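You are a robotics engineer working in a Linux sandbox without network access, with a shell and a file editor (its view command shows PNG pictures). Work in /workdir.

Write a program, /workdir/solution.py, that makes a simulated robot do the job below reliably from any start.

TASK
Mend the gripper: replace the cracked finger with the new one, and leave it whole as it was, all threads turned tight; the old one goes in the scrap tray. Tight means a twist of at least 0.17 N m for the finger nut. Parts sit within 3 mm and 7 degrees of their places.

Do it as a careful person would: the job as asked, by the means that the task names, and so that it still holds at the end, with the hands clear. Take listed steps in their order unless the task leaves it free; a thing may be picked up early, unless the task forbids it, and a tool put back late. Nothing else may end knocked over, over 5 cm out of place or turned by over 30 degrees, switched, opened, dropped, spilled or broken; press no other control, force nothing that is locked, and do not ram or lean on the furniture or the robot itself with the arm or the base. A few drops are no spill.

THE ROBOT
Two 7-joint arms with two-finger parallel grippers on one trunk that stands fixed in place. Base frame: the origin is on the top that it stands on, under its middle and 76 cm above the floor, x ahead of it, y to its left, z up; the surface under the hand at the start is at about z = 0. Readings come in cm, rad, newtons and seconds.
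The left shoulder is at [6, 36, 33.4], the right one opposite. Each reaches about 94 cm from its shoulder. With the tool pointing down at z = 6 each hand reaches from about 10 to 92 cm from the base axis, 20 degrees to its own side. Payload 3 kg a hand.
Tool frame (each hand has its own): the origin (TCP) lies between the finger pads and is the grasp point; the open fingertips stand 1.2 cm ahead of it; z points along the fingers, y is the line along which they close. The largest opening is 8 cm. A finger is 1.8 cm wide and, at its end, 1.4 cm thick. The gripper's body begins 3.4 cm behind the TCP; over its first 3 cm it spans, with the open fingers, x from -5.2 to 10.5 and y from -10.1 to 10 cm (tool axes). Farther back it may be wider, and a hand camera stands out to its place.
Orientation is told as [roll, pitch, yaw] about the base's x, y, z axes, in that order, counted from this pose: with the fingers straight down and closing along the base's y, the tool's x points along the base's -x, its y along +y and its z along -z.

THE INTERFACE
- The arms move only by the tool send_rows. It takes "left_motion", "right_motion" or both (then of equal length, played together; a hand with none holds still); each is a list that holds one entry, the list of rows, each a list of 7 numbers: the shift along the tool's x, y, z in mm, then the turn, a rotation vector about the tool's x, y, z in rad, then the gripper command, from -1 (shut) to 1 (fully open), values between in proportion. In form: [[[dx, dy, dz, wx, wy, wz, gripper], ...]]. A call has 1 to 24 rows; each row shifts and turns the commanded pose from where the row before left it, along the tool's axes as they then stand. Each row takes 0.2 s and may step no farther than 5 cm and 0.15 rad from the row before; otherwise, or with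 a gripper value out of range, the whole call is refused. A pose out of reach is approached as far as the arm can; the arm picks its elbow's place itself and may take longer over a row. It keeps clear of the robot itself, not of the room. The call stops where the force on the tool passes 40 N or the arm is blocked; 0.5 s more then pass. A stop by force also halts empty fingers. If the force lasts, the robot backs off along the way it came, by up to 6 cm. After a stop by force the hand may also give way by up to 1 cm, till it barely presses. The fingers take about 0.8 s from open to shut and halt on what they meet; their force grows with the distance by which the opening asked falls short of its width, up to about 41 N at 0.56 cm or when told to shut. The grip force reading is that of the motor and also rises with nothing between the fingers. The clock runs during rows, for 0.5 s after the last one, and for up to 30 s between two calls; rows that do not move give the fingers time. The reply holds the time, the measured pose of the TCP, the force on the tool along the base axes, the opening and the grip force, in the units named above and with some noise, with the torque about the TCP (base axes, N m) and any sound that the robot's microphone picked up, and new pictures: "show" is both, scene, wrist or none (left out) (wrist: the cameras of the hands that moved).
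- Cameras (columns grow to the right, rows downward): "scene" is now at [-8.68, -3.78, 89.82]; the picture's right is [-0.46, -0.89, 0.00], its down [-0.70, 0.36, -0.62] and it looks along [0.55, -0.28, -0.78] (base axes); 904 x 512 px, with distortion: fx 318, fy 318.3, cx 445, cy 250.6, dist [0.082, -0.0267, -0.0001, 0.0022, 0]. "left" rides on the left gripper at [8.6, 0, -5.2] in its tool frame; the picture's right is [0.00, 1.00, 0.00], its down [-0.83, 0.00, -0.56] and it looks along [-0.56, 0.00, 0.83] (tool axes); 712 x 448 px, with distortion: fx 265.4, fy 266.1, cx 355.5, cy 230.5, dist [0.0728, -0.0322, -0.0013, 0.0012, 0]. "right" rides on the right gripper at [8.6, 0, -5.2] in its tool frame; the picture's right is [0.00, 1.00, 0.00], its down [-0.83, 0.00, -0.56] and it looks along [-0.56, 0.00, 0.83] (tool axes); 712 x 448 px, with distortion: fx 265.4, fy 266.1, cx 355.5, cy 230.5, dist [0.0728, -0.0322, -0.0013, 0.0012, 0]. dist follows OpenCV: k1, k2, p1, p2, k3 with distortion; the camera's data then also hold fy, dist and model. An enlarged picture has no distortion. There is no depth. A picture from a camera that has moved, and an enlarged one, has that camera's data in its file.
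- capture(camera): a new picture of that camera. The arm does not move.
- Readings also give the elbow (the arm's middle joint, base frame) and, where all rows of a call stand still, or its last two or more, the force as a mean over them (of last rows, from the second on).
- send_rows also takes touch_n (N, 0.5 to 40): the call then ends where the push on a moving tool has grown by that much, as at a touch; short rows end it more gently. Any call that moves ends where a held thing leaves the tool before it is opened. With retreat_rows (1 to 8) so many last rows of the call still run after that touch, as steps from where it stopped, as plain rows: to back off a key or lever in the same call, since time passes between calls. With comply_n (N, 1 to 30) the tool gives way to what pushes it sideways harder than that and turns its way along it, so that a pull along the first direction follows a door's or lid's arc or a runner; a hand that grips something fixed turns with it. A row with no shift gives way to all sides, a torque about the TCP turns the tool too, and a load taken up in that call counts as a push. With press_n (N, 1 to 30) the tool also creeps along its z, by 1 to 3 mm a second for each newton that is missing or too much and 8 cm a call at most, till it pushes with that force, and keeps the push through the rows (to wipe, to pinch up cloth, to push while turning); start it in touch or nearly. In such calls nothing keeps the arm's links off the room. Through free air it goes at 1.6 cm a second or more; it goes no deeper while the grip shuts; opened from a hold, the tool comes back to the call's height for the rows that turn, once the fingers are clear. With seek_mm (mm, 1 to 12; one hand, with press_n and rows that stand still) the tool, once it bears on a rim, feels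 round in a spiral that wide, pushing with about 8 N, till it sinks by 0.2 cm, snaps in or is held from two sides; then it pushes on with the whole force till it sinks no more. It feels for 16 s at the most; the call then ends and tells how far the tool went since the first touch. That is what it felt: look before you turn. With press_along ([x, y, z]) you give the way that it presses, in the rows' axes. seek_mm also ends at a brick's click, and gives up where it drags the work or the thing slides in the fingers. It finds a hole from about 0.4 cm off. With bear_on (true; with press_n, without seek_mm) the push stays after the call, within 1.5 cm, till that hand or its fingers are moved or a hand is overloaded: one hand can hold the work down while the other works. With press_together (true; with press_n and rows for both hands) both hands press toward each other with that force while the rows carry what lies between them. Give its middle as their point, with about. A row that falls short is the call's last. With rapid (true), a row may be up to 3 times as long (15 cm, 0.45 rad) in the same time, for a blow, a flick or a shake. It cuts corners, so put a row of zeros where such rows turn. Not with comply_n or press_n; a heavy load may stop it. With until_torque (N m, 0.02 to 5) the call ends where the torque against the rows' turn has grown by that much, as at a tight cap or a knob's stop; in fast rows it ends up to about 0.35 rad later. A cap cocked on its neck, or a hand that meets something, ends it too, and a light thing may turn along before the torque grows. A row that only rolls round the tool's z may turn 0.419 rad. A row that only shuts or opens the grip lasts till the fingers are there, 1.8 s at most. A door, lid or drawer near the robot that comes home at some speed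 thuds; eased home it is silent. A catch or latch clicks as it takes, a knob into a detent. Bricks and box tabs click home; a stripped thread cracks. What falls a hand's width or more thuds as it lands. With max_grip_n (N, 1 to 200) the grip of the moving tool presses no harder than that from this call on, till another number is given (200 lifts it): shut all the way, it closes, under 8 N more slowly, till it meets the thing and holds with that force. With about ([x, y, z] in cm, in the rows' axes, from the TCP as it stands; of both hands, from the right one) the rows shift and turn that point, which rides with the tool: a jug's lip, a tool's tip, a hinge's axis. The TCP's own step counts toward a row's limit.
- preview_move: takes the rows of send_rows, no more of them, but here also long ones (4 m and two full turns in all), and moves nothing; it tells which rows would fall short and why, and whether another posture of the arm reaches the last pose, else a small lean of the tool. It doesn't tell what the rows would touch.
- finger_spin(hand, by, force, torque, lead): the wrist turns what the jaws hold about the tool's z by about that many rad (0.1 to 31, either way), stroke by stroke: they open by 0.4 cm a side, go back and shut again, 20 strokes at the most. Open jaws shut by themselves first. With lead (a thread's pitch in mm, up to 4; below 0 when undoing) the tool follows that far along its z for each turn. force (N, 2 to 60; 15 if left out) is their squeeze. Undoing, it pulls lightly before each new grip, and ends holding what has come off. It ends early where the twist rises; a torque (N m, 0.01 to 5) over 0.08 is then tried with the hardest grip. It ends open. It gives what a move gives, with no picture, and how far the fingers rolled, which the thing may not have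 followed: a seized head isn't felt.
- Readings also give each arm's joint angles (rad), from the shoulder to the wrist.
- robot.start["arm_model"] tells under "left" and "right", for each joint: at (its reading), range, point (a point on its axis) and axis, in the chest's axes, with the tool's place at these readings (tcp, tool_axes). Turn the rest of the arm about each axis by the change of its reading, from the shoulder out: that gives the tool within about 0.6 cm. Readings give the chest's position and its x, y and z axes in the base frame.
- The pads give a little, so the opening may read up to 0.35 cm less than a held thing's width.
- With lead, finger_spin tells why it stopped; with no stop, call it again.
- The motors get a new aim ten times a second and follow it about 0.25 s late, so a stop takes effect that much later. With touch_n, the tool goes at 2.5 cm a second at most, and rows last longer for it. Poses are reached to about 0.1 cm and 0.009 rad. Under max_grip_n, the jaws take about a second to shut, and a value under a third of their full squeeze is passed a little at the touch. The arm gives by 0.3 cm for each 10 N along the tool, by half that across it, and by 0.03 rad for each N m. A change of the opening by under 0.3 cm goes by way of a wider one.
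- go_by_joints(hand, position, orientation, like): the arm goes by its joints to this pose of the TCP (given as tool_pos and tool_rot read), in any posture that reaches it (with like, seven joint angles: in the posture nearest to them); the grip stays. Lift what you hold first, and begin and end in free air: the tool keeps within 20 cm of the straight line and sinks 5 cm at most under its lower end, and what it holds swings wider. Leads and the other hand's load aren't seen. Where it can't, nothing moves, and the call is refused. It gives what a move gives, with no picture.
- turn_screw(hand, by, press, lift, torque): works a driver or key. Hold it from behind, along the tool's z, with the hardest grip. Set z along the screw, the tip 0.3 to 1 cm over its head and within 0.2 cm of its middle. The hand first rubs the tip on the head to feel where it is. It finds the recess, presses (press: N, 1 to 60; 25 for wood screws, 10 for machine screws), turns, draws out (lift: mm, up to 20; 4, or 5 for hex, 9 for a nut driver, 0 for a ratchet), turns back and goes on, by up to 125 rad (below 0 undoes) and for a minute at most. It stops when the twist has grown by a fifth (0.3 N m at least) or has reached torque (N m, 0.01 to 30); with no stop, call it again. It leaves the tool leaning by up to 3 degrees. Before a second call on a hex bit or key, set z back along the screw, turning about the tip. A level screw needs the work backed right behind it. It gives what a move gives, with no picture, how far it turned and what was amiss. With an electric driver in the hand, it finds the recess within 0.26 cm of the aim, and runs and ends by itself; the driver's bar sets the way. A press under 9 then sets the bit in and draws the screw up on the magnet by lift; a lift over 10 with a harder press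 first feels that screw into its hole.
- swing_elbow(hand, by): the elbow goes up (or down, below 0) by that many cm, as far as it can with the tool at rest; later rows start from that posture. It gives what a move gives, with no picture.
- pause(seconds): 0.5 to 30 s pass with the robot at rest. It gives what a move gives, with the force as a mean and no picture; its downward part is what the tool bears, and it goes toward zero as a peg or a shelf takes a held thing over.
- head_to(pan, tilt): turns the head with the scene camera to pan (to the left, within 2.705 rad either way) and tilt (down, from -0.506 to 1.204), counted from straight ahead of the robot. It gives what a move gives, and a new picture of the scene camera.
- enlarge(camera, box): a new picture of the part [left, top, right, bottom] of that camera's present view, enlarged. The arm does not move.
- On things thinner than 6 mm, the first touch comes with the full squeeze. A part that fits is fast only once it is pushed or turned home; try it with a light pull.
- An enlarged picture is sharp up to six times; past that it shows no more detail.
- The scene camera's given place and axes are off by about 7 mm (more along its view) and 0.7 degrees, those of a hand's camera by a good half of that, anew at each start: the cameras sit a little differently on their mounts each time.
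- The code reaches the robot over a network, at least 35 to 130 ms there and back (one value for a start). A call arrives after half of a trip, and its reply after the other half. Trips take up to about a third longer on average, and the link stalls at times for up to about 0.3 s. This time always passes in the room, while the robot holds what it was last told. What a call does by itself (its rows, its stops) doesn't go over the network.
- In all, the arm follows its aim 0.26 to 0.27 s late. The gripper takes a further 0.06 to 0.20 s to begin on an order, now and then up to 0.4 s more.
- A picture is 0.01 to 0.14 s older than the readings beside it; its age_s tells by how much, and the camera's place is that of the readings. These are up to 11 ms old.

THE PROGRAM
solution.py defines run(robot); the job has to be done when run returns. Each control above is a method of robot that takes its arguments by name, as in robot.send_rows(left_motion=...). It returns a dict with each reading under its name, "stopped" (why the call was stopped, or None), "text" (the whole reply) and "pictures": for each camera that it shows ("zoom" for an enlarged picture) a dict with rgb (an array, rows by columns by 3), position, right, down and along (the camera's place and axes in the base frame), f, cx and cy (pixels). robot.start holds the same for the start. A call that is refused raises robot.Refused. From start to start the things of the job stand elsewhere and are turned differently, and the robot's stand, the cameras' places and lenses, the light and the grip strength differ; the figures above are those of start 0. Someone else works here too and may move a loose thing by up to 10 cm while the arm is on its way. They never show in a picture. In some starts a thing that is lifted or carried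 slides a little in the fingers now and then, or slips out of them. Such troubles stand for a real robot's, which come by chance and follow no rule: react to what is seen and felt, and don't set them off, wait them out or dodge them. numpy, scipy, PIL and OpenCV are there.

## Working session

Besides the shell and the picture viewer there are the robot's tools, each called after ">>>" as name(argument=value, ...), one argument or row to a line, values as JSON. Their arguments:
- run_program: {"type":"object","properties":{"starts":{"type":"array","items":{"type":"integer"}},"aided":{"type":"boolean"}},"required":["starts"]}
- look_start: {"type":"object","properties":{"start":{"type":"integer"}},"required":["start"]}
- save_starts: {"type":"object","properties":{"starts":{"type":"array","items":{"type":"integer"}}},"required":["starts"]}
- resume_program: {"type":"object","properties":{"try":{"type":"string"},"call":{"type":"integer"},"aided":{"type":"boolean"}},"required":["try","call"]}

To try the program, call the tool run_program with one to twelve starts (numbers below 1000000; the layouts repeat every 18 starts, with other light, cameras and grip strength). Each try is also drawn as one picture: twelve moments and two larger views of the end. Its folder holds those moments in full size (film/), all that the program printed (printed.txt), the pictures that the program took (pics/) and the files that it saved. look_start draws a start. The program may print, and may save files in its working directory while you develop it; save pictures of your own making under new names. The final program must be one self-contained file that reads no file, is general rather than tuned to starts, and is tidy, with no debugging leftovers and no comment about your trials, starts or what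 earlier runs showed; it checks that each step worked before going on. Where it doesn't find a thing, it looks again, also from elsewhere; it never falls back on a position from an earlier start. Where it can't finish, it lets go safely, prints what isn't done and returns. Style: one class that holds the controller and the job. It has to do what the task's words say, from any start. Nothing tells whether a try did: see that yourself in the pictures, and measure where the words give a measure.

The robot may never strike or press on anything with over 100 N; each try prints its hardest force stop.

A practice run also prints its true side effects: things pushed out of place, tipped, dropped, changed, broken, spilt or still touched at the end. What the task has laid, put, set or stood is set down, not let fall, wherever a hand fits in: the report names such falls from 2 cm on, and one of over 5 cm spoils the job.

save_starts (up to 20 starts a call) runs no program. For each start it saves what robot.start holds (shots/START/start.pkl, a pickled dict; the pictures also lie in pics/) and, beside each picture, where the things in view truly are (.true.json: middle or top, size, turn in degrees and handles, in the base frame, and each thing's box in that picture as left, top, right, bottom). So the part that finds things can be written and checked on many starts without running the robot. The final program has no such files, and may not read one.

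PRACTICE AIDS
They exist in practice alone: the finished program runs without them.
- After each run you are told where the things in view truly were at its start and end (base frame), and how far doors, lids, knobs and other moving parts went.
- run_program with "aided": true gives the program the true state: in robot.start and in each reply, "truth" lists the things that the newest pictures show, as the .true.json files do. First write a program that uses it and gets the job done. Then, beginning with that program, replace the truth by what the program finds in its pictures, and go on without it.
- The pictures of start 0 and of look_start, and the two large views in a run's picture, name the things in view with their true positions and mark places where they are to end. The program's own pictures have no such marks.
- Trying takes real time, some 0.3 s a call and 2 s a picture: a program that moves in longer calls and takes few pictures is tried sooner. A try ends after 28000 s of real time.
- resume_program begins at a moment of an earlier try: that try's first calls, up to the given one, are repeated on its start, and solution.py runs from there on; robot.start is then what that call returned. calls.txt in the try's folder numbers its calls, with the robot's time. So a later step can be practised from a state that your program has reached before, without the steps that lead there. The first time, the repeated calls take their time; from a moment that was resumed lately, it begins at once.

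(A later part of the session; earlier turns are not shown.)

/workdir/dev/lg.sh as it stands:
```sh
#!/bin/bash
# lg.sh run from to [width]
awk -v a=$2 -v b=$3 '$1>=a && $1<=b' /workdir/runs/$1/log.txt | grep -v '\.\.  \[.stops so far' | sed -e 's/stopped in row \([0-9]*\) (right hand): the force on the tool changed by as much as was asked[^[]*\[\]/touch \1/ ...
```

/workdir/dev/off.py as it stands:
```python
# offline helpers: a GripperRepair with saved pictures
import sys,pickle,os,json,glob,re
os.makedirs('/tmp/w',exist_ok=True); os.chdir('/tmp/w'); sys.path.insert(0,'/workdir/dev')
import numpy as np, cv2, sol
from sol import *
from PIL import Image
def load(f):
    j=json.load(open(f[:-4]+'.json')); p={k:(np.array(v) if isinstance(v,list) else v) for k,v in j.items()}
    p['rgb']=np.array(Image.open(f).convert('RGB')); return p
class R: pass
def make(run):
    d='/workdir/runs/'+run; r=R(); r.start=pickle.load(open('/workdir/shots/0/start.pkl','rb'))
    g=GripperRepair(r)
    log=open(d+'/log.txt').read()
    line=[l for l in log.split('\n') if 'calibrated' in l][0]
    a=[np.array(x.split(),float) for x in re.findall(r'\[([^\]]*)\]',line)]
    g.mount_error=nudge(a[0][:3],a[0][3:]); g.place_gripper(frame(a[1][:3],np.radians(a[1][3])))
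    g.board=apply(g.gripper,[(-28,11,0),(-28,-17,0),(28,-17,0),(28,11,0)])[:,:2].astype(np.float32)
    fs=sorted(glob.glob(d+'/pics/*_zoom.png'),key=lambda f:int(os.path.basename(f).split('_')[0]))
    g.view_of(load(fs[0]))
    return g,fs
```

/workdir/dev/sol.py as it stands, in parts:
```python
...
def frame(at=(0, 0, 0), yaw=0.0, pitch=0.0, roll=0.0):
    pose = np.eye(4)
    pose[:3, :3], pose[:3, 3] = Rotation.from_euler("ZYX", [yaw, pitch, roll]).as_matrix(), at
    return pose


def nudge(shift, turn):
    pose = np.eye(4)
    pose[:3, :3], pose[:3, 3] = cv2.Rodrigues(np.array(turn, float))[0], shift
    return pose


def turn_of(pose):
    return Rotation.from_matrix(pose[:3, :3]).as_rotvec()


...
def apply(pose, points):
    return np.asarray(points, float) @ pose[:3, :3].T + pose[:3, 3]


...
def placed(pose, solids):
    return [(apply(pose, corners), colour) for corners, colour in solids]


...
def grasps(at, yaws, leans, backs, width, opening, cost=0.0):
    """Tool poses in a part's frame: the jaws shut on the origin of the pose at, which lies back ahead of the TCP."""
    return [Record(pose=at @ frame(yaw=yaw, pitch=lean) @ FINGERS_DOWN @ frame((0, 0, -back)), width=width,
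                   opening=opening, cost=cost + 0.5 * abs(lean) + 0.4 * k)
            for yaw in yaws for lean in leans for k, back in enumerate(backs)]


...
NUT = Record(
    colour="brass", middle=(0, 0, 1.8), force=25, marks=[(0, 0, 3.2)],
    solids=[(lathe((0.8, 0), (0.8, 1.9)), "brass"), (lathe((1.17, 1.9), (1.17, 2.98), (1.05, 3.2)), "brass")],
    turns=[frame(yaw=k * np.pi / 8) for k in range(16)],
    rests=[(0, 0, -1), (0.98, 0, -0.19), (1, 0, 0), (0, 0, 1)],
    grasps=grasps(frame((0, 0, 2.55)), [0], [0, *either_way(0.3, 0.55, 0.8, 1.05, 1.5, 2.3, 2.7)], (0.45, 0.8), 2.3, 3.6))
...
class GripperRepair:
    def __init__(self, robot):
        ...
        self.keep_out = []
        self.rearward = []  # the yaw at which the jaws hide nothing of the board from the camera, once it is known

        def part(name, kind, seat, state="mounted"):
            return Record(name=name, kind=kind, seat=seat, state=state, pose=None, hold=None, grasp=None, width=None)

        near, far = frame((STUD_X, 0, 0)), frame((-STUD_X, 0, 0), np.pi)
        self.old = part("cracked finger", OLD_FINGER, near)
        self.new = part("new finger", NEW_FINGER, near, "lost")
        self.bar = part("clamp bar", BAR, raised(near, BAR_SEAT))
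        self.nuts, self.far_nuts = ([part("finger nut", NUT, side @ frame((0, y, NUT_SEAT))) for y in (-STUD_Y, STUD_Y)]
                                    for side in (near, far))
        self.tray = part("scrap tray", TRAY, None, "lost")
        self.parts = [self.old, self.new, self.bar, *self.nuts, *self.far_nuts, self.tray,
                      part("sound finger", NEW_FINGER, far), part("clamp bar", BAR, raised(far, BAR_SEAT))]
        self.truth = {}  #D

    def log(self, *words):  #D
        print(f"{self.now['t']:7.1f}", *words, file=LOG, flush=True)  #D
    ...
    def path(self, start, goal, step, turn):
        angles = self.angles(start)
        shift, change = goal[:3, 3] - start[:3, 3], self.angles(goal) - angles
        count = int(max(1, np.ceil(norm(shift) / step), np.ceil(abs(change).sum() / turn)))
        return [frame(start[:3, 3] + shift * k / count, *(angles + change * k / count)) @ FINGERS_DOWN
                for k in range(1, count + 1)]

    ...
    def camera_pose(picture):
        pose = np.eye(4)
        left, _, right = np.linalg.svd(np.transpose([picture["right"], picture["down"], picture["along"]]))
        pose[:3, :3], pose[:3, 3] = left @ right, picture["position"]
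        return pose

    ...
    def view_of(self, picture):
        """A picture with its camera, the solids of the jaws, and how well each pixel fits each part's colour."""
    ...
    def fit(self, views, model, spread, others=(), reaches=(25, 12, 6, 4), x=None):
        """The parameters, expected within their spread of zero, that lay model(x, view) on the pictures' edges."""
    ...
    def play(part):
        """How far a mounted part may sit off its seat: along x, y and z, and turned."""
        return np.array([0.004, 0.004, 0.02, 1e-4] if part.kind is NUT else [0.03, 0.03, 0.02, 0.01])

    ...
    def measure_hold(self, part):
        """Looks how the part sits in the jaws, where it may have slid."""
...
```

```bash
cd /workdir && dev/lg.sh 018_start1 560 646 170 | grep -v "stroke\|shows" | head -30; dev/lg.sh 018_start1 646 706 170 | grep carry;  dev/lg.sh 018_start1 900 960 170 | grep -v "stroke\|shows" | head -30; grep -n -i "go_by" runs/018_start8/calls.txt | cut -c1-300 | head
```

```text
 563.7 hold clamp bar [-0.21 0.06 0. 0.04 0.96 -0.18] support 0.97 w 6.52
 563.7 carry clamp bar goal [ 57.62 -20.86 10.41 -135.18 0. 0. ] tool [ 57.87 -20.52 12. -135.14 -12.41 -0.18]
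 565.9 TRUE clamp bar (57.7, -20.6, 14.7, 45.0, 1)
 568.9 approach 3 [0.02 0.02 0.02] q3 0.565
 570.1 .. touch 3 [-0.1, 0.6, 1.2]
 570.1 slide_on clamp bar [0.11 0. ] left 2.46 of 2.4 [-0.1, 0.6, 1.2] [-0.01 0.01]
 574.5 hold clamp bar [-0.21 0.06 0. -0.01 0.91 -0.2 ] support 0.97 w 6.52
 574.5 carry clamp bar goal [ 57.62 -20.86 10.41 -135.18 0. 0. ] tool [ 57.87 -20.52 12. -135.19 -12.37 -0.2 ]
 582.0 approach 5 [0.01 0.06 0.02] q3 0.567
 586.6 .. touch 20 [-0.6, 0.0, 0.5]
 586.6 slide_on clamp bar [-0.11 0. ] left 0.07 of 2.4 [-0.6, 0.0, 0.5] [ 0.06 -0.11]
 598.6 inspect 1 [-0. -0.005 -0.003 0.004] support 0.86 [ 0.09 0.07 -0.01 0.01 0.08 -0.02 0.06 0. ]
 598.6 fresh clamp bar [ 0.08 -0.02 0.06 0.01 0. 0. ] 0.81
 598.6 STEP put on the finger nut
 618.1 inspect 1 [-0. -0.012 0.004 -0.003] support 0.9 [ 0.09 0.07 0.03 0.01 0.06 -0.04 0.01 0. ]
 618.1 plan finger nut 0.24 grasp [0. 0. 3. 0. 0. 0.] 2.3 tool [ 65.59 -7.22 3.87 106.68 -0. -0.04]
 624.9 refine finger nut [65.6 -7.22 0.87 99.8 -0.06 0.03] mid [65.6 -7.22 2.67] tilt 0 moved [ 0.01 0. 0.01 0. 0. -0.12] support 0.97
 631.0 approach 3 [0.01 0.04 0.05] q3 0.185
 632.4 shut finger nut 2.28 22.8 [-0.3, -0.3, 1.0]
 635.6 TRUE finger nut (59.3, -22.5, 17.0, -95.0, 0)
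 636.6 hold finger nut [-0.07 0.07 -0.03 -0.02 0.12 -0.28] support 0.82 w 2.28
 636.6 carry finger nut goal [ 59.26 -22.5 12.31 89.9 0. 0. ] tool [ 59.33 -22.58 15.28 89.88 -0.12 -0.28]
 639.2 TRUE finger nut (59.3, -22.5, 15.7, -95.0, 0)
 642.2 TRUE finger nut (59.4, -22.6, 14.7, -95.0, 0)
 644.3 approach 5 [ 0.06 -0.01 -0.03] q3 0.194
 645.9 .. touch 5 [-0.2, 0.2, -0.7]
 645.9 slide_on finger nut [0. 0.] left 0.51 of 0.5 [-0.2, 0.2, -0.7] [-0.08 0.02]
 649.0 carry finger nut goal [ 59.26 -22.5 12.31 89.9 0. 0. ] tool [ 59.33 -22.57 15.28 89.87 0.21 -0.4 ]
 661.2 carry finger nut goal [ 59.26 -22.5 12.31 89.9 0. 0. ] tool [ 59.33 -22.57 15.29 89.88 0.19 -0.38]
 674.1 carry finger nut goal [ 59.26 -22.5 12.31 89.9 0. 0. ] tool [ 59.32 -22.6 15.29 89.88 -0.44 -0.41]
 684.9 carry finger nut goal [ 59.26 -22.5 12.31 89.9 0. 0. ] tool [ 59.32 -22.61 15.29 89.88 -0.52 -0.42]
 697.4 carry finger nut goal [ 59.26 -22.5 12.31 89.9 0. 0. ] tool [ 59.32 -22.56 15.28 89.88 0.34 -0.41]
 900.6 inspect 1 [ 0.029 -0.066 0.005 -0.002] support 0.86 [ 0.08 0.09 -0.01 0. 0.06 -0.01 0.02 -0. -0.02 -0. 0.02 -0. ]
 900.6 fresh finger nut [-0.02 -0. 0.08 -0. 0. 0. ] 0.73
 900.6 STEP put on the finger nut
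 920.8 inspect 1 [-0.008 0.017 -0.014 -0.002] support 0.86 [ 0.09 0.08 0. 0. 0.07 -0.01 -0.01 0. -0. -0. -0.01 -0. ]
 920.8 plan finger nut 0.02 grasp [0. 0. 3. 0. 0. 0.] 2.3 tool [ 74.24 -21.44 3.85 -49.78 0.22 0.16]
 920.8 POSTURE [1.11, 0.199, -0.834, 2.234, 0.211, 0.782, 1.117]
 927.7 refine finger nut [ 74.27 -21.43 0.87 -46.02 0.25 0.23] mid [ 74.27 -21.44 2.67] tilt 0 moved [ 0.03 -0. 0.02 0. -0. 0.07] support 0.96
 933.8 approach 3 [-0.02 -0.02 -0.05] q3 -0.002
 935.7 shut finger nut 2.29 20.2 [0.2, -0.1, 0.4]
 939.8 TRUE finger nut (56.1, -19.3, 16.9, -86.0, 1)
 940.8 hold finger nut [-0.12 0.04 0.06 -0.01 -0.01 0.31] support 0.88 w 2.29
 940.8 carry finger nut goal [ 56.05 -19.23 12.28 -44.97 0. 0. ] tool [ 55.94 -19.17 15.34 -44.99 0.01 0.31]
 943.4 TRUE finger nut (55.9, -19.2, 15.8, -85.0, 1)
 944.3 TRUE finger nut (56.0, -19.1, 15.2, -85.0, 1)
 946.3 TRUE finger nut (56.0, -19.2, 14.7, -85.0, 1)
 946.3 approach 3 [0.01 0.02 0.03] q3 0.024
 947.8 .. touch 4 [0.1, -0.7, -0.7]
 947.8 slide_on finger nut [0. 0.] left 0.52 of 0.5 [0.1, -0.7, -0.7] [0.03 0. ]
 951.3 hold finger nut [-0.12 0.05 0.05 -0.02 -0.08 0.54] support 0.85 w 2.29
 951.3 carry finger nut goal [ 56.05 -19.23 12.28 -44.97 0. 0. ] tool [ 55.93 -19.18 15.33 -44.99 0.08 0.54]
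 959.0 approach 5 [-0.03 -0.05 0.09] q3 0.024
3:3 4.2 s go_by_joints
248:248 419.4 s go_by_joints
253:253 430.4 s go_by_joints
```

```bash
cd /workdir && for s in 1 2 3 4 5 8 13 14; do echo "== $s: $(grep slide_on runs/018_start$s/log.txt | sed -E 's/.*slide_on (new finger|clamp bar|finger nut) .*left ([-0-9.]*) of.*/\1:\2/; s/new finger/F/; s/clamp bar/B/; s/finger nut/N/' | tr '\n' ' ')"; done; ls runs/018_start1/pics | sed -n 10,14p; python3 -c "
import json,glob
f=sorted(glob.glob('runs/018_start1/pics/*zoom*.json'))[5]; print(f,open(f).read()[:700])"; sed -n 246,254p runs/018_start8/calls.txt | cut -c1-200; cat runs/018_start8/printed.txt | head
```

```text
== 1: F:0.1 B:2.47 B:2.44 B:2.46 B:0.07 N:0.51 N:0.52 N:0.56 N:0.49 N:0.52 N:0.54 N:0.5 N:0.13 N:0.52 N:0.15 
== 2: F:2.48 F:0.05 B:0.03 N:0.52 N:0.08 N:0.09 
== 3: F:0.12 B:0.16 N:0.17 
== 4: F:1.31 F:0.02 B:0.01 N:0.05 N:0.08 
== 5: F:0.15 B:1.58 B:0.14 N:0.15 N:0.68 N:0.58 N:0.67 N:0.16 
== 8: F:0.05 B:0.06 N:0.06 N:0.09 
== 13: F:0.02 B:0.04 N:0.08 N:0.08 
== 14: F:0.0 B:-0.06 N:0.47 N:0.03 N:0.45 N:0.46 N:0.47 N:0.46 N:0.48 N:0.02 
009_zoom.png
013_zoom.json
013_zoom.png
016_zoom.json
016_zoom.png
runs/018_start1/pics/024_zoom.json {"position": [61.12, -25.25, 33.91], "right": [-0.7089, -0.7054, -0.0016], "down": [-0.5856, 0.5872, 0.5589], "along": [-0.3933, 0.3971, -0.8293], "f": 697.4, "cx": 116.5, "cy": 463.8, "age_s": 0.02}
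246 415.9 s enlarge
247 417.3 s send_rows
248 419.4 s go_by_joints
249 423.4 s send_rows
250 424.4 s send_rows
251 424.4 s enlarge
252 425.3 s send_rows
253 430.4 s go_by_joints
254 431.4 s send_rows
The gripper is mended.
```

```bash
cd /workdir && awk '$2>=640 && $2<=647' runs/018_start1/calls.txt; cat > solution.py <<'EOF'
import numpy as np
def run(robot):
    def show(tag, r):
        extra=[l for l in r["text"].split("\n") if not l.startswith(("t:", "left", "right_", "chest", "head", "right joints"))]
        nut=[(x["centre"],x["tilt"]) for x in r.get("truth",[]) if x["name"]=="finger nut" and x["centre"][2]>13.5]
        print(tag, r["t"], r["right_tool_pos"], r["right_tool_rot"], r["right_ft_force"], r["right_grip_width"], nut, [e[:260] for e in extra])
    def go(rows, **k):
        return robot.send_rows(right_motion=[[[*r,0,0,0,-1] for r in rows]], **k)
    show("start", robot.start)
    z0=robot.start["right_tool_pos"][2]
    r=go([(0,0,0)]*2, press_n=6, seek_mm=3); show("seek", r)
    for (dx,dy),p,s in (((2,0),6,3),((0,2),4,3),((-2,-1),8,4),((1,-3),6,4),((0,0),6,3)):
        up=(z0+0.4-r["right_tool_pos"][2])*10
        r=go([(0,0,-up/3)]*3+[(dx,dy,0),(0,0,0)]); show("up", r)
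        r=go([(0,0,1.5)]*8, touch_n=3); show("touch", r)
        r=go([(0,0,0)]*2, press_n=p, seek_mm=s); show("seek", r)
EOF
```

```text
412 640.2 s send_rows
413 641.2 s send_rows
414 642.2 s send_rows
415 643.2 s send_rows
416 644.3 s send_rows
417 645.9 s send_rows
418 647.0 s send_rows
```

>>> resume_program(
  try="018_start1",
  call=417,
  aided=true,
)

```text
start 1: the program ran to its end; ended at 718 s after 16 calls; force stops 0; side effects: grip nut0 is still touched; picture: runs/019_start1/film.png
truly, at the start (base frame, cm): new finger middle [75.5, -12.8, 4.1], turned -9.0 degrees; clamp bar middle [57.5, -21.1, 11.1], turned 45.0 degrees; new finger middle [49.1, -29.4, 12.9], turned -135.0 degrees; clamp bar middle [47.9, -30.6, 11.1], turned 45.0 degrees; finger nut middle [59.1, -22.6, 13.3], turned 45.0 degrees; finger nut middle [55.9, -19.4, 13.3], turned 45.0 degrees; finger nut middle [49.5, -32.3, 13.3], turned 45.0 degrees; finger nut middle [46.2, -29.0, 13.3], turned 45.0 degrees; cracked finger middle [56.2, -22.3, 12.9], turned 45.0 degrees; scrap tray top [39.6, -41.7, 1.3], turned 45.0 degrees; gripper leaflet middle [28.8, -5.3, 13.3], turned 56.0 degrees; scrap tray middle [39.6, -41.7, 2.4], turned 45.0 degrees; gripper middle [52.7, -25.8, 6.9], turned 45.0 degrees; small screwdriver middle [54.2, 23.9, 0.7], turned 92.0 degrees; gripper service board middle [54.8, -27.9, 0.5], turned 45.0 degrees; marker middle [39.9, 24.5, 0.9], turned 128.0 degrees
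truly, at the end (base frame, cm): new finger middle [56.4, -21.8, 12.9], turned 46.0 degrees; clamp bar middle [57.7, -20.6, 11.1], turned 46.0 degrees; new finger middle [49.4, -29.1, 12.9], turned -134.0 degrees; clamp bar middle [48.1, -30.3, 11.1], turned 46.0 degrees; finger nut middle [59.3, -22.3, 14.0], turned -101.0 degrees; finger nut middle [74.2, -21.5, 2.5], turned -87.0 degrees; finger nut middle [49.8, -32.0, 13.3], turned 46.0 degrees; finger nut middle [46.5, -28.7, 13.3], turned 46.0 degrees; cracked finger middle [39.7, -41.6, 4.5], turned 135.0 degrees; scrap tray top [39.6, -41.7, 1.3], turned 45.0 degrees; gripper middle [52.9, -25.5, 6.9], turned 45.0 degrees; gripper service board middle [54.9, -27.9, 0.5], turned 45.0 degrees; scrap tray middle [39.6, -41.7, 2.4], turned 45.0 degrees; gripper leaflet middle [28.8, -5.3, 13.3], turned 56.0 degrees; flat wooden bar middle [45.5, 28.6, 0.8], turned 72.0 degrees; small play cup middle [36.1, 39.9, 3.0], turned 45.0 degrees
: the force on the tool changed by as much as was asked; the commanded pose now lies on the row's line, as far along as the tool got"]
seek 681.4 [59.24, -22.5, 15.43] [-0.003, -0.007, 1.595] [-3.0, -0.7, -1.3] 2.29 [([59.2, -22.4, 14.0], 0)] ['the right tool went since the first touch: [0.0, 0.0, 0.0]', 'stopped in row 2 (right hand): it sank and bears again, or is held from two sides; the commanded pose is now the measured one']
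up 683.0 [59.1, -22.36, 15.51] [0.002, -0.005, 1.594] [-2.8, -2.0, -17.0] 2.29 [([59.1, -22.3, 14.1], 0)] []
touch 684.2 [59.16, -22.31, 15.46] [0.002, -0.005, 1.594] [-5.3, -0.5, -2.3] 2.29 [([59.2, -22.2, 14.0], 0)] ["stopped in row 3 (right hand): the force on the tool changed by as much as was asked; the commanded pose now lies on the row's line, as far along as the tool got"]
seek 690.5 [59.17, -22.31, 15.43] [-0.011, -0.012, 1.597] [-1.5, -0.8, -2.0] 2.29 [([59.2, -22.2, 14.0], 0)] ['the right tool went since the first touch: [-0.01, -0.01, -0.02]', 'stopped in row 2 (right hand): it sank and bears again, or is held from two sides; the commanded pose is now the measured one']
up 692.1 [59.22, -22.44, 15.51] [-0.003, -0.01, 1.597] [-3.7, 0.0, -15.7] 2.29 [([59.2, -22.3, 14.1], 0)] []
touch 693.4 [59.32, -22.39, 15.53] [-0.005, -0.01, 1.599] [-5.1, -0.1, -1.4] 2.29 [([59.3, -22.3, 14.1], 0)] ["stopped in row 4 (right hand): the force on the tool changed by as much as was asked; the commanded pose now lies on the row's line, as far along as the tool got"]
seek 701.5 [59.29, -22.49, 15.47] [-0.023, -0.014, 1.599] [-1.8, -0.4, 0.7] 2.29 [([59.3, -22.3, 14.1], 2)] ['the right tool went since the first touch: [-0.03, -0.09, 0.03]', 'stopped in row 2 (right hand): it sank and bears again, or is held from two sides; the commanded pose is now the measured one']
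up 703.1 [59.2, -22.45, 16.11] [-0.023, -0.014, 1.599] [-1.0, -0.5, -0.5] 2.29 [([59.2, -22.3, 14.7], 2)] []
touch 704.5 [59.26, -22.35, 15.91] [-0.023, -0.014, 1.599] [-0.3, 0.5, 0.4] 2.29 [([59.3, -22.2, 14.5], 2)] ["stopped in row 4 (right hand): the force on the tool changed by as much as was asked; the commanded pose now lies on the row's line, as far along as the tool got"]
seek 717.8 [59.31, -22.35, 15.41] [-0.009, -0.011, 1.586] [1.3, 0.3, 0.5] 2.29 [([59.3, -22.3, 14.0], 0)] ['the right tool went since the first touch: [0.02, 0.03, -0.04]', 'stopped in row 2 (right hand): it sank and bears again, or is held from two sides; the commanded pose is now the measured one']
```

```bash
cd /workdir; cut -c1-330 runs/019_start1/printed.txt | sed 's/; the commanded pose.*//' | head -8
```

```text
start 645.9 [59.24, -22.57, 15.8] [-0.011, 0.002, 1.562] [-1.1, 0.4, -1.2] 2.29 [([59.3, -22.6, 14.5], 0)] ["stopped in row 5 (right hand): the force on the tool changed by as much as was asked
seek 655.0 [59.08, -22.7, 15.43] [-0.023, -0.007, 1.569] [0.6, 1.2, 1.3] 2.29 [([59.1, -22.6, 14.1], 3)] ['the right tool went since the first touch: [-0.11, -0.13, 0.03]', 'stopped in row 2 (right hand): it sank and bears again, or is held from two sides
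up 656.6 [59.11, -22.97, 16.24] [-0.023, -0.007, 1.569] [0.3, -0.2, -0.5] 2.29 [([59.1, -22.9, 14.9], 3)] []
touch 658.2 [59.14, -22.87, 15.83] [-0.023, -0.007, 1.569] [-0.2, 0.0, 0.3] 2.29 [([59.2, -22.8, 14.5], 3)] ["stopped in row 5 (right hand): the force on the tool changed by as much as was asked
seek 674.2 [59.27, -22.64, 15.39] [0.0, -0.009, 1.581] [1.1, -0.2, 1.5] 2.29 [([59.3, -22.5, 14.0], 0)] ['the right tool went since the first touch: [0.1, 0.04, -0.03]', 'stopped in row 2 (right hand): it sank and bears again, or is held from two sides
up 675.8 [59.07, -22.7, 15.64] [0.0, -0.009, 1.583] [-1.2, -0.7, -14.8] 2.29 [([59.1, -22.6, 14.3], 1)] []
touch 677.3 [59.24, -22.5, 15.44] [0.0, -0.009, 1.581] [1.7, 3.3, -8.7] 2.29 [([59.2, -22.4, 14.1], 0)] ["stopped in row 4 (right hand): the force on the tool changed by as much as was asked
seek 681.4 [59.24, -22.5, 15.43] [-0.003, -0.007, 1.595] [-3.0, -0.7, -1.3] 2.29 [([59.2, -22.4, 14.0], 0)] ['the right tool went since the first touch: [0.0, 0.0, 0.0]', 'stopped in row 2 (right hand): it sank and bears again, or is held from two sides
```

```bash
cd /workdir && cat > /tmp/w/t5.py <<'EOF'
import sys,time; sys.path.insert(0,'/workdir/dev')
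from off import *
GripperRepair.log=lambda self,*a: None
GripperRepair.draw=lambda self,*a: None
def calib(g,views,reaches=(6,4)):
    start=g.gripper; mounted=[p for p in g.parts if p.state=='mounted']
    def poses(x):
        gr=start@frame(x[6:9],x[9])
        return [gr@p.seat@nudge((a,b,0),(0,0,c)) for p,(a,b,c) in zip(mounted,x[10:].reshape(-1,3))]
    def model(x,view):
        back=view.camera@inv(view.nominal@nudge(x[:3],x[3:6]))
        return [(c,None if p is g.old else col) for p,pose in zip(mounted,poses(x)) for c,col in placed(back@pose,p.kind.solids)]
    spread=np.r_[[0.5]*3,[0.02]*3,3,3,3,0.3,np.ravel([g.play(p)[[0,1,3]] for p in mounted])]
    x=np.zeros(len(spread)); x[:3]=g.mount_error[:3,3]; x[3:6]=turn_of(g.mount_error)
    x=g.fit(views,model,spread,reaches=(12,6,4),x=x)
    return x
for s in map(int,sys.argv[1:]):
    g,fs=make(f'018_start{s}')
    P=[load(f) for f in fs[:45]]
    tools=[g.camera_pose(p)@inv(g.mount) for p in P]
    insp=[i for i,t in enumerate(tools) if abs(t[2,3]-g.gripper[2,3]-11.5)<0.3 and norm(t[:2,3]-apply(g.gripper,(6.8,0,0))[:2])<0.5]
    holds=[insp[2]+1, insp[5]+1]
    old=g.mount_error
    far=[g.view_of(P[i]) for i in range(2,8)]; near=[g.view_of(P[i]) for i in insp[:3]]
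    x=calib(g,far+near)
    new=nudge(x[:3],x[3:6])
    out=[]
    for me in (old,new):
        g.mount_error=me
        for i in holds:
            n=g.nuts[0]; n.state='held'; n.grasp=NUT.grasps[0]; n.hold=inv(n.grasp.pose); g.held=n; g.opening=2.3
            g.picture=lambda *a: g.view_of(P[i])
            g.measure_hold(n); out.append(apply(n.hold,(0,0,0)).round(2))
    print(s,'old',old[:3,3].round(2),'new',x[:3].round(2),'gr',x[6:9].round(2),'| nut bottom old',*out[:2],'new',*out[2:],flush=True)
EOF
time python3 /tmp/w/t5.py 1 2 3 4 5 8 13 14 2>&1 | tail -12 | cut -c1-220
```

```text
1 old [-0.07  0.18 -0.22] new [-0.07  0.21 -0.22] gr [-0.   -0.01  0.01] | nut bottom old [-0.    0.05  2.98] [-0.04  0.05  2.94] new [-0.01  0.05  2.98] [-0.05  0.05  2.94]
2 old [0.19 0.01 0.48] new [0.14 0.04 0.48] gr [-0.01 -0.01  0.02] | nut bottom old [0. 0. 3.] [0. 0. 3.] new [0. 0. 3.] [0. 0. 3.]
3 old [-0.07  0.13  0.28] new [-0.08  0.18  0.28] gr [ 0.01  0.   -0.01] | nut bottom old [0.08 0.06 3.03] [0.08 0.08 3.06] new [0.05 0.06 3.02] [0.05 0.07 3.05]
4 old [ 0.17  0.1  -0.48] new [ 0.16  0.17 -0.49] gr [ 0.   -0.    0.01] | nut bottom old [0.13 0.08 3.07] [0.14 0.09 3.  ] new [0.1  0.07 3.05] [0.11 0.08 2.99]
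5 old [ 0.45  0.43 -0.24] new [ 0.44  0.5  -0.24] gr [ 0.   -0.01  0.01] | nut bottom old [0.06 0.06 3.  ] [0.1  0.06 3.01] new [0.02 0.06 2.98] [0.06 0.06 3.  ]
8 old [-0.18  0.2   0.45] new [-0.19  0.26  0.45] gr [ 0.   -0.01  0.01] | nut bottom old [0.07 0.09 3.03] [0.11 0.09 3.05] new [0.04 0.09 3.01] [0.08 0.08 3.02]
13 old [ 0.05 -0.15 -0.74] new [ 0.03 -0.13 -0.75] gr [ 0.01 -0.01  0.01] | nut bottom old [0.1  0.05 3.07] [0.09 0.05 3.12] new [0.08 0.03 3.07] [0.08 0.04 3.11]
14 old [ 0.1  -0.45 -0.17] new [ 0.11 -0.4  -0.18] gr [ 0.   -0.    0.01] | nut bottom old [-0.    0.08  2.98] [-0.01  0.09  3.06] new [-0.02  0.09  2.95] [-0.03  0.1   3.04]
real	0m39.449s
user	0m58.089s
sys	0m0.605s
```

```bash
cd /workdir && cat > /tmp/w/t6.py <<'EOF'
import sys,time; sys.path.insert(0,'/workdir/dev')
from off import *
for s in (0,1,2,3,4,5,6,8,13,14):
    r=R(); r.start=pickle.load(open(f'/workdir/shots/{s}/start.pkl','rb')); g=GripperRepair(r)
    ys=[l.split('[')[1].split(']')[0].split()[:3] for l in open(f'/workdir/runs/018_start{s}/log.txt') if ' hold finger nut' in l][:1] if s else ''
    print(s,g.mount[:3,3].round(3),turn_of(g.mount).round(4),r.start['right_tool_rot'],r.start['right_tool_pos'],ys)
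EOF
python3 /tmp/w/t6.py | cut -c1-200
```

```text
0 [ 8.69  0.06 -5.15] [-0.467 -0.469  1.519] [0.0, 0.0, 0.0] [37.32, -38.83, 31.81] 
1 [ 8.58  0.05 -5.17] [-0.469 -0.467  1.519] [0.0, 0.0, 0.0] [45.57, -47.74, 36.82] [['-0.15', '0.06', '-0.04']]
2 [ 8.58 -0.03 -5.14] [-0.47  -0.467  1.52 ] [0.0, 0.0, 0.0] [34.96, -42.31, 32.59] [['0.', '0.03', '-0.03']]
3 [ 8.63 -0.08 -5.18] [-0.466 -0.469  1.519] [0.0, 0.0, 0.0] [38.94, -54.74, 30.73] [['0.01', '-0.08', '-0.']]
4 [ 8.67 -0.06 -5.12] [-0.467 -0.467  1.522] [0.0, 0.0, 0.0] [39.54, -39.63, 37.65] [['0.16', '-0.05', '0.09']]
5 [ 8.63 -0.1  -5.18] [-0.466 -0.468  1.52 ] [0.0, 0.0, 0.0] [44.46, -49.53, 36.41] [['0.02', '-0.1', '-0.02']]
6 [ 8.55 -0.06 -5.15] [-0.47  -0.468  1.52 ] [0.0, 0.0, 0.0] [38.1, -48.31, 33.41] [['-0.14', '-0.05', '0.02']]
8 [ 8.7   0.02 -5.12] [-0.467 -0.468  1.521] [0.0, 0.0, 0.0] [39.99, -42.6, 40.08] [['0.07', '0.05', '0.06']]
13 [ 8.73 -0.04 -5.14] [-0.467 -0.466  1.519] [0.0, 0.0, 0.0] [36.7, -53.45, 34.42] [['0.11', '-0.02', '0.1']]
14 [ 8.58  0.07 -5.12] [-0.467 -0.467  1.521] [0.0, 0.0, 0.0] [43.81, -53.95, 35.49] [['-0.07', '0.08', '0.01']]
```

```bash
cd /workdir && cat > solution.py <<'EOF'
import numpy as np
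def run(robot):
    print(robot.start["text"][-1500:])
    def show(tag,r): print(tag,r["t"],r["right_tool_pos"],r["right_tool_rot"],r["right_joint angles"],r["right_elbow"],r["right_ft_force"],r["stopped"])
    show("start",robot.start)
    robot.capture(camera="scene")
    show("swing",robot.swing_elbow(hand="right",by=20))
EOF
```

```text
(no output)
```

>>> resume_program(
  try="018_start8",
  call=248,
  aided=true,
)

```text
start 8: the program ran to its end; ended at 421 s after 2 calls; force stops 1, the hardest at 40 N; side effects: none; picture: runs/020_start8/film.png
truly, at the start (base frame, cm): new finger middle [67.1, -15.5, 4.1], turned -168.0 degrees; clamp bar middle [57.5, -21.1, 11.1], turned 45.0 degrees; new finger middle [49.1, -29.3, 12.9], turned -135.0 degrees; clamp bar middle [47.9, -30.6, 11.1], turned 45.0 degrees; finger nut middle [59.1, -22.6, 13.3], turned 45.0 degrees; finger nut middle [55.9, -19.4, 13.3], turned 45.0 degrees; finger nut middle [49.5, -32.2, 13.3], turned 45.0 degrees; finger nut middle [46.2, -29.0, 13.3], turned 45.0 degrees; cracked finger middle [56.2, -22.3, 12.9], turned 45.0 degrees; scrap tray top [39.6, -41.7, 1.3], turned 45.0 degrees; gripper leaflet middle [26.4, -1.6, 13.3], turned 41.0 degrees; scrap tray middle [39.6, -41.7, 2.4], turned 45.0 degrees; gripper middle [52.7, -25.8, 6.9], turned 45.0 degrees; small screwdriver middle [54.2, 23.9, 0.7], turned 92.0 degrees; toy eggplant middle [68.9, 15.5, 1.6], turned 54.0 degrees; marker middle [39.9, 24.5, 0.9], turned 128.0 degrees
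truly, at the end (base frame, cm): new finger middle [67.0, -15.5, 4.1], turned -168.0 degrees; clamp bar middle [70.9, -24.2, 1.5], turned -44.0 degrees; new finger middle [49.1, -29.3, 12.9], turned -135.0 degrees; clamp bar middle [47.8, -30.6, 11.1], turned 45.0 degrees; finger nut middle [76.6, -18.7, 2.5], turned -37.0 degrees; finger nut middle [65.3, -7.3, 2.5], turned -86.0 degrees; finger nut middle [49.5, -32.2, 13.3], turned 47.0 degrees; finger nut middle [46.2, -29.0, 13.3], turned 46.0 degrees; cracked finger middle [39.4, -41.6, 4.5], turned 135.0 degrees; scrap tray top [39.6, -41.7, 1.3], turned 45.0 degrees; gripper middle [52.6, -25.8, 6.9], turned 45.0 degrees; scrap tray middle [39.6, -41.7, 2.4], turned 45.0 degrees; gripper service board middle [54.8, -27.9, 0.5], turned 45.0 degrees; gripper leaflet middle [26.4, -1.6, 13.3], turned 41.0 degrees; flat wooden bar middle [45.5, 28.6, 0.8], turned 72.0 degrees; small play cup middle [36.1, 39.9, 3.0], turned 45.0 degrees
t: 419.4
left_tool_pos: [45.0, 29.94, 42.33]
left_tool_rot: [0.0, 0.0, 0.0]
left_ft_force: [0.0, -0.2, 0.5]
left_ft_torque: [-0.04, 0.01, 0.02]
left_grip_width: 7.99
left_gripper_force: 0.0
left_joint angles: [0.358, -0.529, -0.168, 2.351, -0.087, 1.314, 0.236]
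left_elbow: [-1.89, 40.6, 64.45]
right_tool_pos: [43.0, -33.19, 13.19]
right_tool_rot: [0.206, -0.258, 1.784]
right_ft_force: [1.5, 0.3, 0.7]
right_ft_torque: [0.0, -0.08, -0.01]
right_grip_width: 3.74
right_gripper_force: 0.1
right_joint angles: [1.583, 0.36, -1.527, 2.601, 0.717, 0.951, -2.351]
right_elbow: [13.99, -24.54, 62.93]
chest position: [0.01, 0.0, 33.41]
chest axes: [[1.0, 0.0, 0.0], [0.0, 1.0, 0.0], [0.0, 0.0, 1.0]]
head pan, tilt: [-0.396, 0.918]
stops so far: 1, the hardest at 40 N
stopped (right hand): the force on the tool passed its limit at 40 N (the readings are from after the stop); the commanded pose is now the measured one
start 419.4 [43.0, -33.19, 13.19] [0.206, -0.258, 1.784] [1.583, 0.36, -1.527, 2.601, 0.717, 0.951, -2.351] [13.99, -24.54, 62.93] [1.5, 0.3, 0.7] stopped (right hand): the force on the tool passed its limit at 40 N (the readings are from after the stop); the commanded pose is now the measured one
swing 420.6 [42.97, -33.27, 13.2] [0.206, -0.258, 1.785] [1.571, 0.166, -1.534, 2.623, 0.508, 0.846, -2.201] [14.27, -30.56, 64.3] [1.0, 0.9, -0.4] None
```

```bash
cd /workdir && for s in 1 2 3 4 5 6 8 9 11 12 13 14; do echo "$s: $(grep -E "approach|POSTURE" runs/018_start$s/log.txt | sed -E 's/.*q3 (-?[0-9]\.[0-9]).*/\1/; s/.*POSTURE \[([^,]*), ([^,]*), ([^,]*),.*/P(\2,\3)/' | tr '\n' ' ')"; done | cut -c1-260; python3 -c "
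import pickle; print(pickle.load(open('shots/0/start.pkl','rb'))['arm_model']['right']['range'])"; grep -l "out of reach" runs/018*/log.txt; grep -c inward runs/018*/log.txt | tr '\n' ' '
```

```text
1: 0.0 -0.1 -0.1 P(0.201,-0.873) 0.0 -0.1 -0.0 0.3 0.5 0.5 0.5 0.5 0.1 0.1 0.1 0.1 0.2 0.2 0.2 -0.2 -0.3 -0.3 -0.0 P(0.199,-0.834) -0.0 0.0 0.0 0.3 0.2 0.2 0.2 0.1 
2: 0.0 -0.0 -0.0 -0.2 P(-0.009,-0.815) 0.2 0.3 0.5 0.3 0.4 0.6 0.6 1.0 P(0.325,0.817) P(0.209,-0.894) -0.0 0.0 0.3 0.2 0.3 0.2 0.2 
3: 0.1 0.0 0.3 -0.0 -0.3 -0.3 -0.4 -0.2 -0.2 -0.3 -0.1 P(0.225,-0.956) P(0.969,-1.723) 
4: -0.0 -0.0 -0.0 -0.4 P(-0.014,-1.26) 0.5 0.6 -0.0 0.1 -0.0 -0.0 0.2 0.0 -0.0 0.1 0.0 0.1 0.1 0.0 
5: 0.1 0.0 0.0 -0.4 P(-0.01,-1.215) 0.2 -0.0 -0.0 0.0 0.1 0.1 0.1 0.3 -0.2 0.0 -0.7 -0.7 -0.6 -0.6 -0.5 P(0.361,-1.225) 0.1 0.1 0.1 0.0 
6: P(0.225,0.956) 0.0 0.0 0.0 P(0.009,-0.988) P(-0.469,-0.84) P(0.648,-1.642) 
8: -0.0 -0.0 -0.1 -0.5 P(0.038,-1.73) P(0.979,-2.005) 0.1 -0.1 -0.0 0.0 -0.0 -0.0 0.2 0.0 -0.0 0.1 0.0 0.0 0.0 0.0 
9: 0.1 0.0 0.1 P(0.86,-1.506) 
11: 0.1 0.0 -0.0 P(0.194,-0.869) P(0.735,-1.459) 
12: -0.0 -0.0 -0.0 P(0.307,-1.155) P(0.731,-1.447) 
13: 0.1 0.0 0.1 -0.2 P(-0.023,-0.908) 0.1 0.3 P(-0.576,0.803) -0.2 -0.3 -0.2 -0.4 -0.1 P(0.286,-1.143) -0.0 -0.0 0.2 0.2 0.2 0.3 0.1 
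14: 0.0 0.0 0.0 -0.2 P(0.005,-0.86) 0.4 0.1 0.2 0.3 0.1 0.1 0.1 0.4 -0.0 -0.1 -0.1 -0.1 -0.1 -0.1 -0.1 0.2 0.1 0.2 0.2 0.1 
[[-2.86234, 2.86234], [-1.72788, 1.72788], [-2.86234, 2.86234], [0.10472, 3.03687], [-2.86234, 2.86234], [-0.57596, 3.12414], [-3.64774, 2.07694]]
runs/018_start1/log.txt:0 runs/018_start11/log.txt:0 runs/018_start12/log.txt:0 runs/018_start13/log.txt:0 runs/018_start14/log.txt:0 runs/018_start2/log.txt:0 runs/018_start3/log.txt:0 runs/018_start4/log.txt:0 runs/018_start5/log.txt:0 runs/018_start6/log.txt:0 runs/018_start8/log.txt:0 runs/018_start9/log.txt:0 
```

```bash
cd /workdir && dev/lg.sh 018_start5 432 500 150 | grep -v "stroke\|shows\|refine" | head -24; echo ...; dev/lg.sh 018_start13 330 560 150 | grep  "STEP\|plan\|hold\|slide_on\|fresh" | head -24
```

```text
 441.7 approach 3 [-0.02 0.06 -0.06] q3 0.236
 442.8 shut new finger 2.36 38.9 [-0.5, -0.5, 0.3]
 445.0 TRUE new finger (77.8, -11.4, 4.1, 41.0, 0)
 445.0 .. stopped in row 8 (right hand): the held thing left the tool; the commanded pose is now the measured one [] [0.9, -1.3, 0.8]
 445.0 TROUBLE put on the new finger the new finger slipped out of the hand
 445.0 STEP put on the new finger
 452.0 search new finger []
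 455.0 search new finger [((0.89), ([ 78. , -11.5, 1.6]))]
 462.9 guesses [(0.88), (0.73), (0.71), (0.68), (0.68)]
 462.9 confirm new finger 0.93
 462.9 FOUND new finger loose [ 77.78 -11.45 3.01] [ 79.14 -10.26 0.81 41.13 -0.13 0.25]
 474.4 inspect 1 [-0.029 0.018 -0.005 -0.008] support 0.92 []
 474.4 plan new finger 0.21 grasp [-4.45 0. 5.7 0. 0. 0. ] 2.38 tool [ 75.79 -13.21 6.5 41.13 -0.13 0.25]
 485.4 approach 3 [ 0.01 -0.07 -0.03] q3 -0.042
 486.5 shut new finger 2.34 39.2 [-0.2, -0.4, -0.5]
 490.4 TRUE new finger (56.2, -22.4, 17.8, 45.0, 0)
 491.3 hold new finger [ 0.02 -0.1 -0.02 0.43 -0.67 0.06] support 0.96 w 2.34
 491.3 carry new finger goal [ 57.41 -21.09 9.59 45.37 0. 0. ] tool [ 54.23 -24.18 15.27 45.8 0.67 0.07]
 492.6 TRUE new finger (56.1, -22.3, 17.2, 46.0, 1)
 494.5 TRUE new finger (56.1, -22.3, 16.8, 46.0, 1)
 496.5 TRUE new finger (56.1, -22.3, 16.2, 46.0, 1)
 496.5 approach 3 [0.01 0.01 0.01] q3 -0.049
...
 342.1 plan clamp bar 2.57 grasp [ 0.21 0. 1.63 0. 11.46 0. ] 6.56 tool [ 57.33 -20.77 12.02 46.16 11.46 -0. ]
 364.1 hold clamp bar [-0.02 -0.02 0.05 0.06 -1.16 0.14] support 1.0 w 6.51
 374.6 STEP take off the cracked finger
 390.5 plan cracked finger 1.01 grasp [-4.45 0. 5.7 0. 0. 0. ] 2.38 tool [ 54.08 -24.07 15.27 46.26 0. 0. ]
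 410.1 hold cracked finger [-0.09 -0.02 -0.05 0.39 1.21 -0.04] support 0.64 w 2.35
 410.1 hold cracked finger [-0.1 -0.02 -0.05 0.39 1.31 -0.03] support 0.63 w 2.35
 427.8 STEP put on the new finger
 440.7 plan new finger 1.32 grasp [ -4.5 0. 5.5 -90. 0. 1.89] 1.2 tool [ 60.63 -36.45 6.28 99.31 -0.32 1.72]
 462.3 hold new finger [ 0.1 -0.03 -0.06 -0.14 0.27 0.45] support 0.98 w 1.21
 474.1 slide_on new finger [0. 0.] left 0.02 of 3.2 [0.4, -0.3, 1.2] [ 0.01 -0.02]
 485.6 fresh new finger [-0.05 -0.09 0.03 -0.21 0. 0. ] 0.92
 485.6 STEP put on the clamp bar
 504.4 plan clamp bar 1.12 grasp [ 0.21 0. 1.63 0. 11.46 0. ] 6.56 tool [ 69.57 -25.24 2.48 46.28 11.42 -0.32]
 523.0 hold clamp bar [-0.02 -0.03 0.08 -0.02 -1.36 -0.68] support 1.0 w 6.53
 533.8 slide_on clamp bar [0. 0.] left 0.04 of 2.4 [0.7, -0.4, 0.8] [-0.07 -0.06]
 548.1 fresh clamp bar [-0.06 0.11 0.05 0.08 0. 0. ] 0.82
 548.1 STEP put on the finger nut
```

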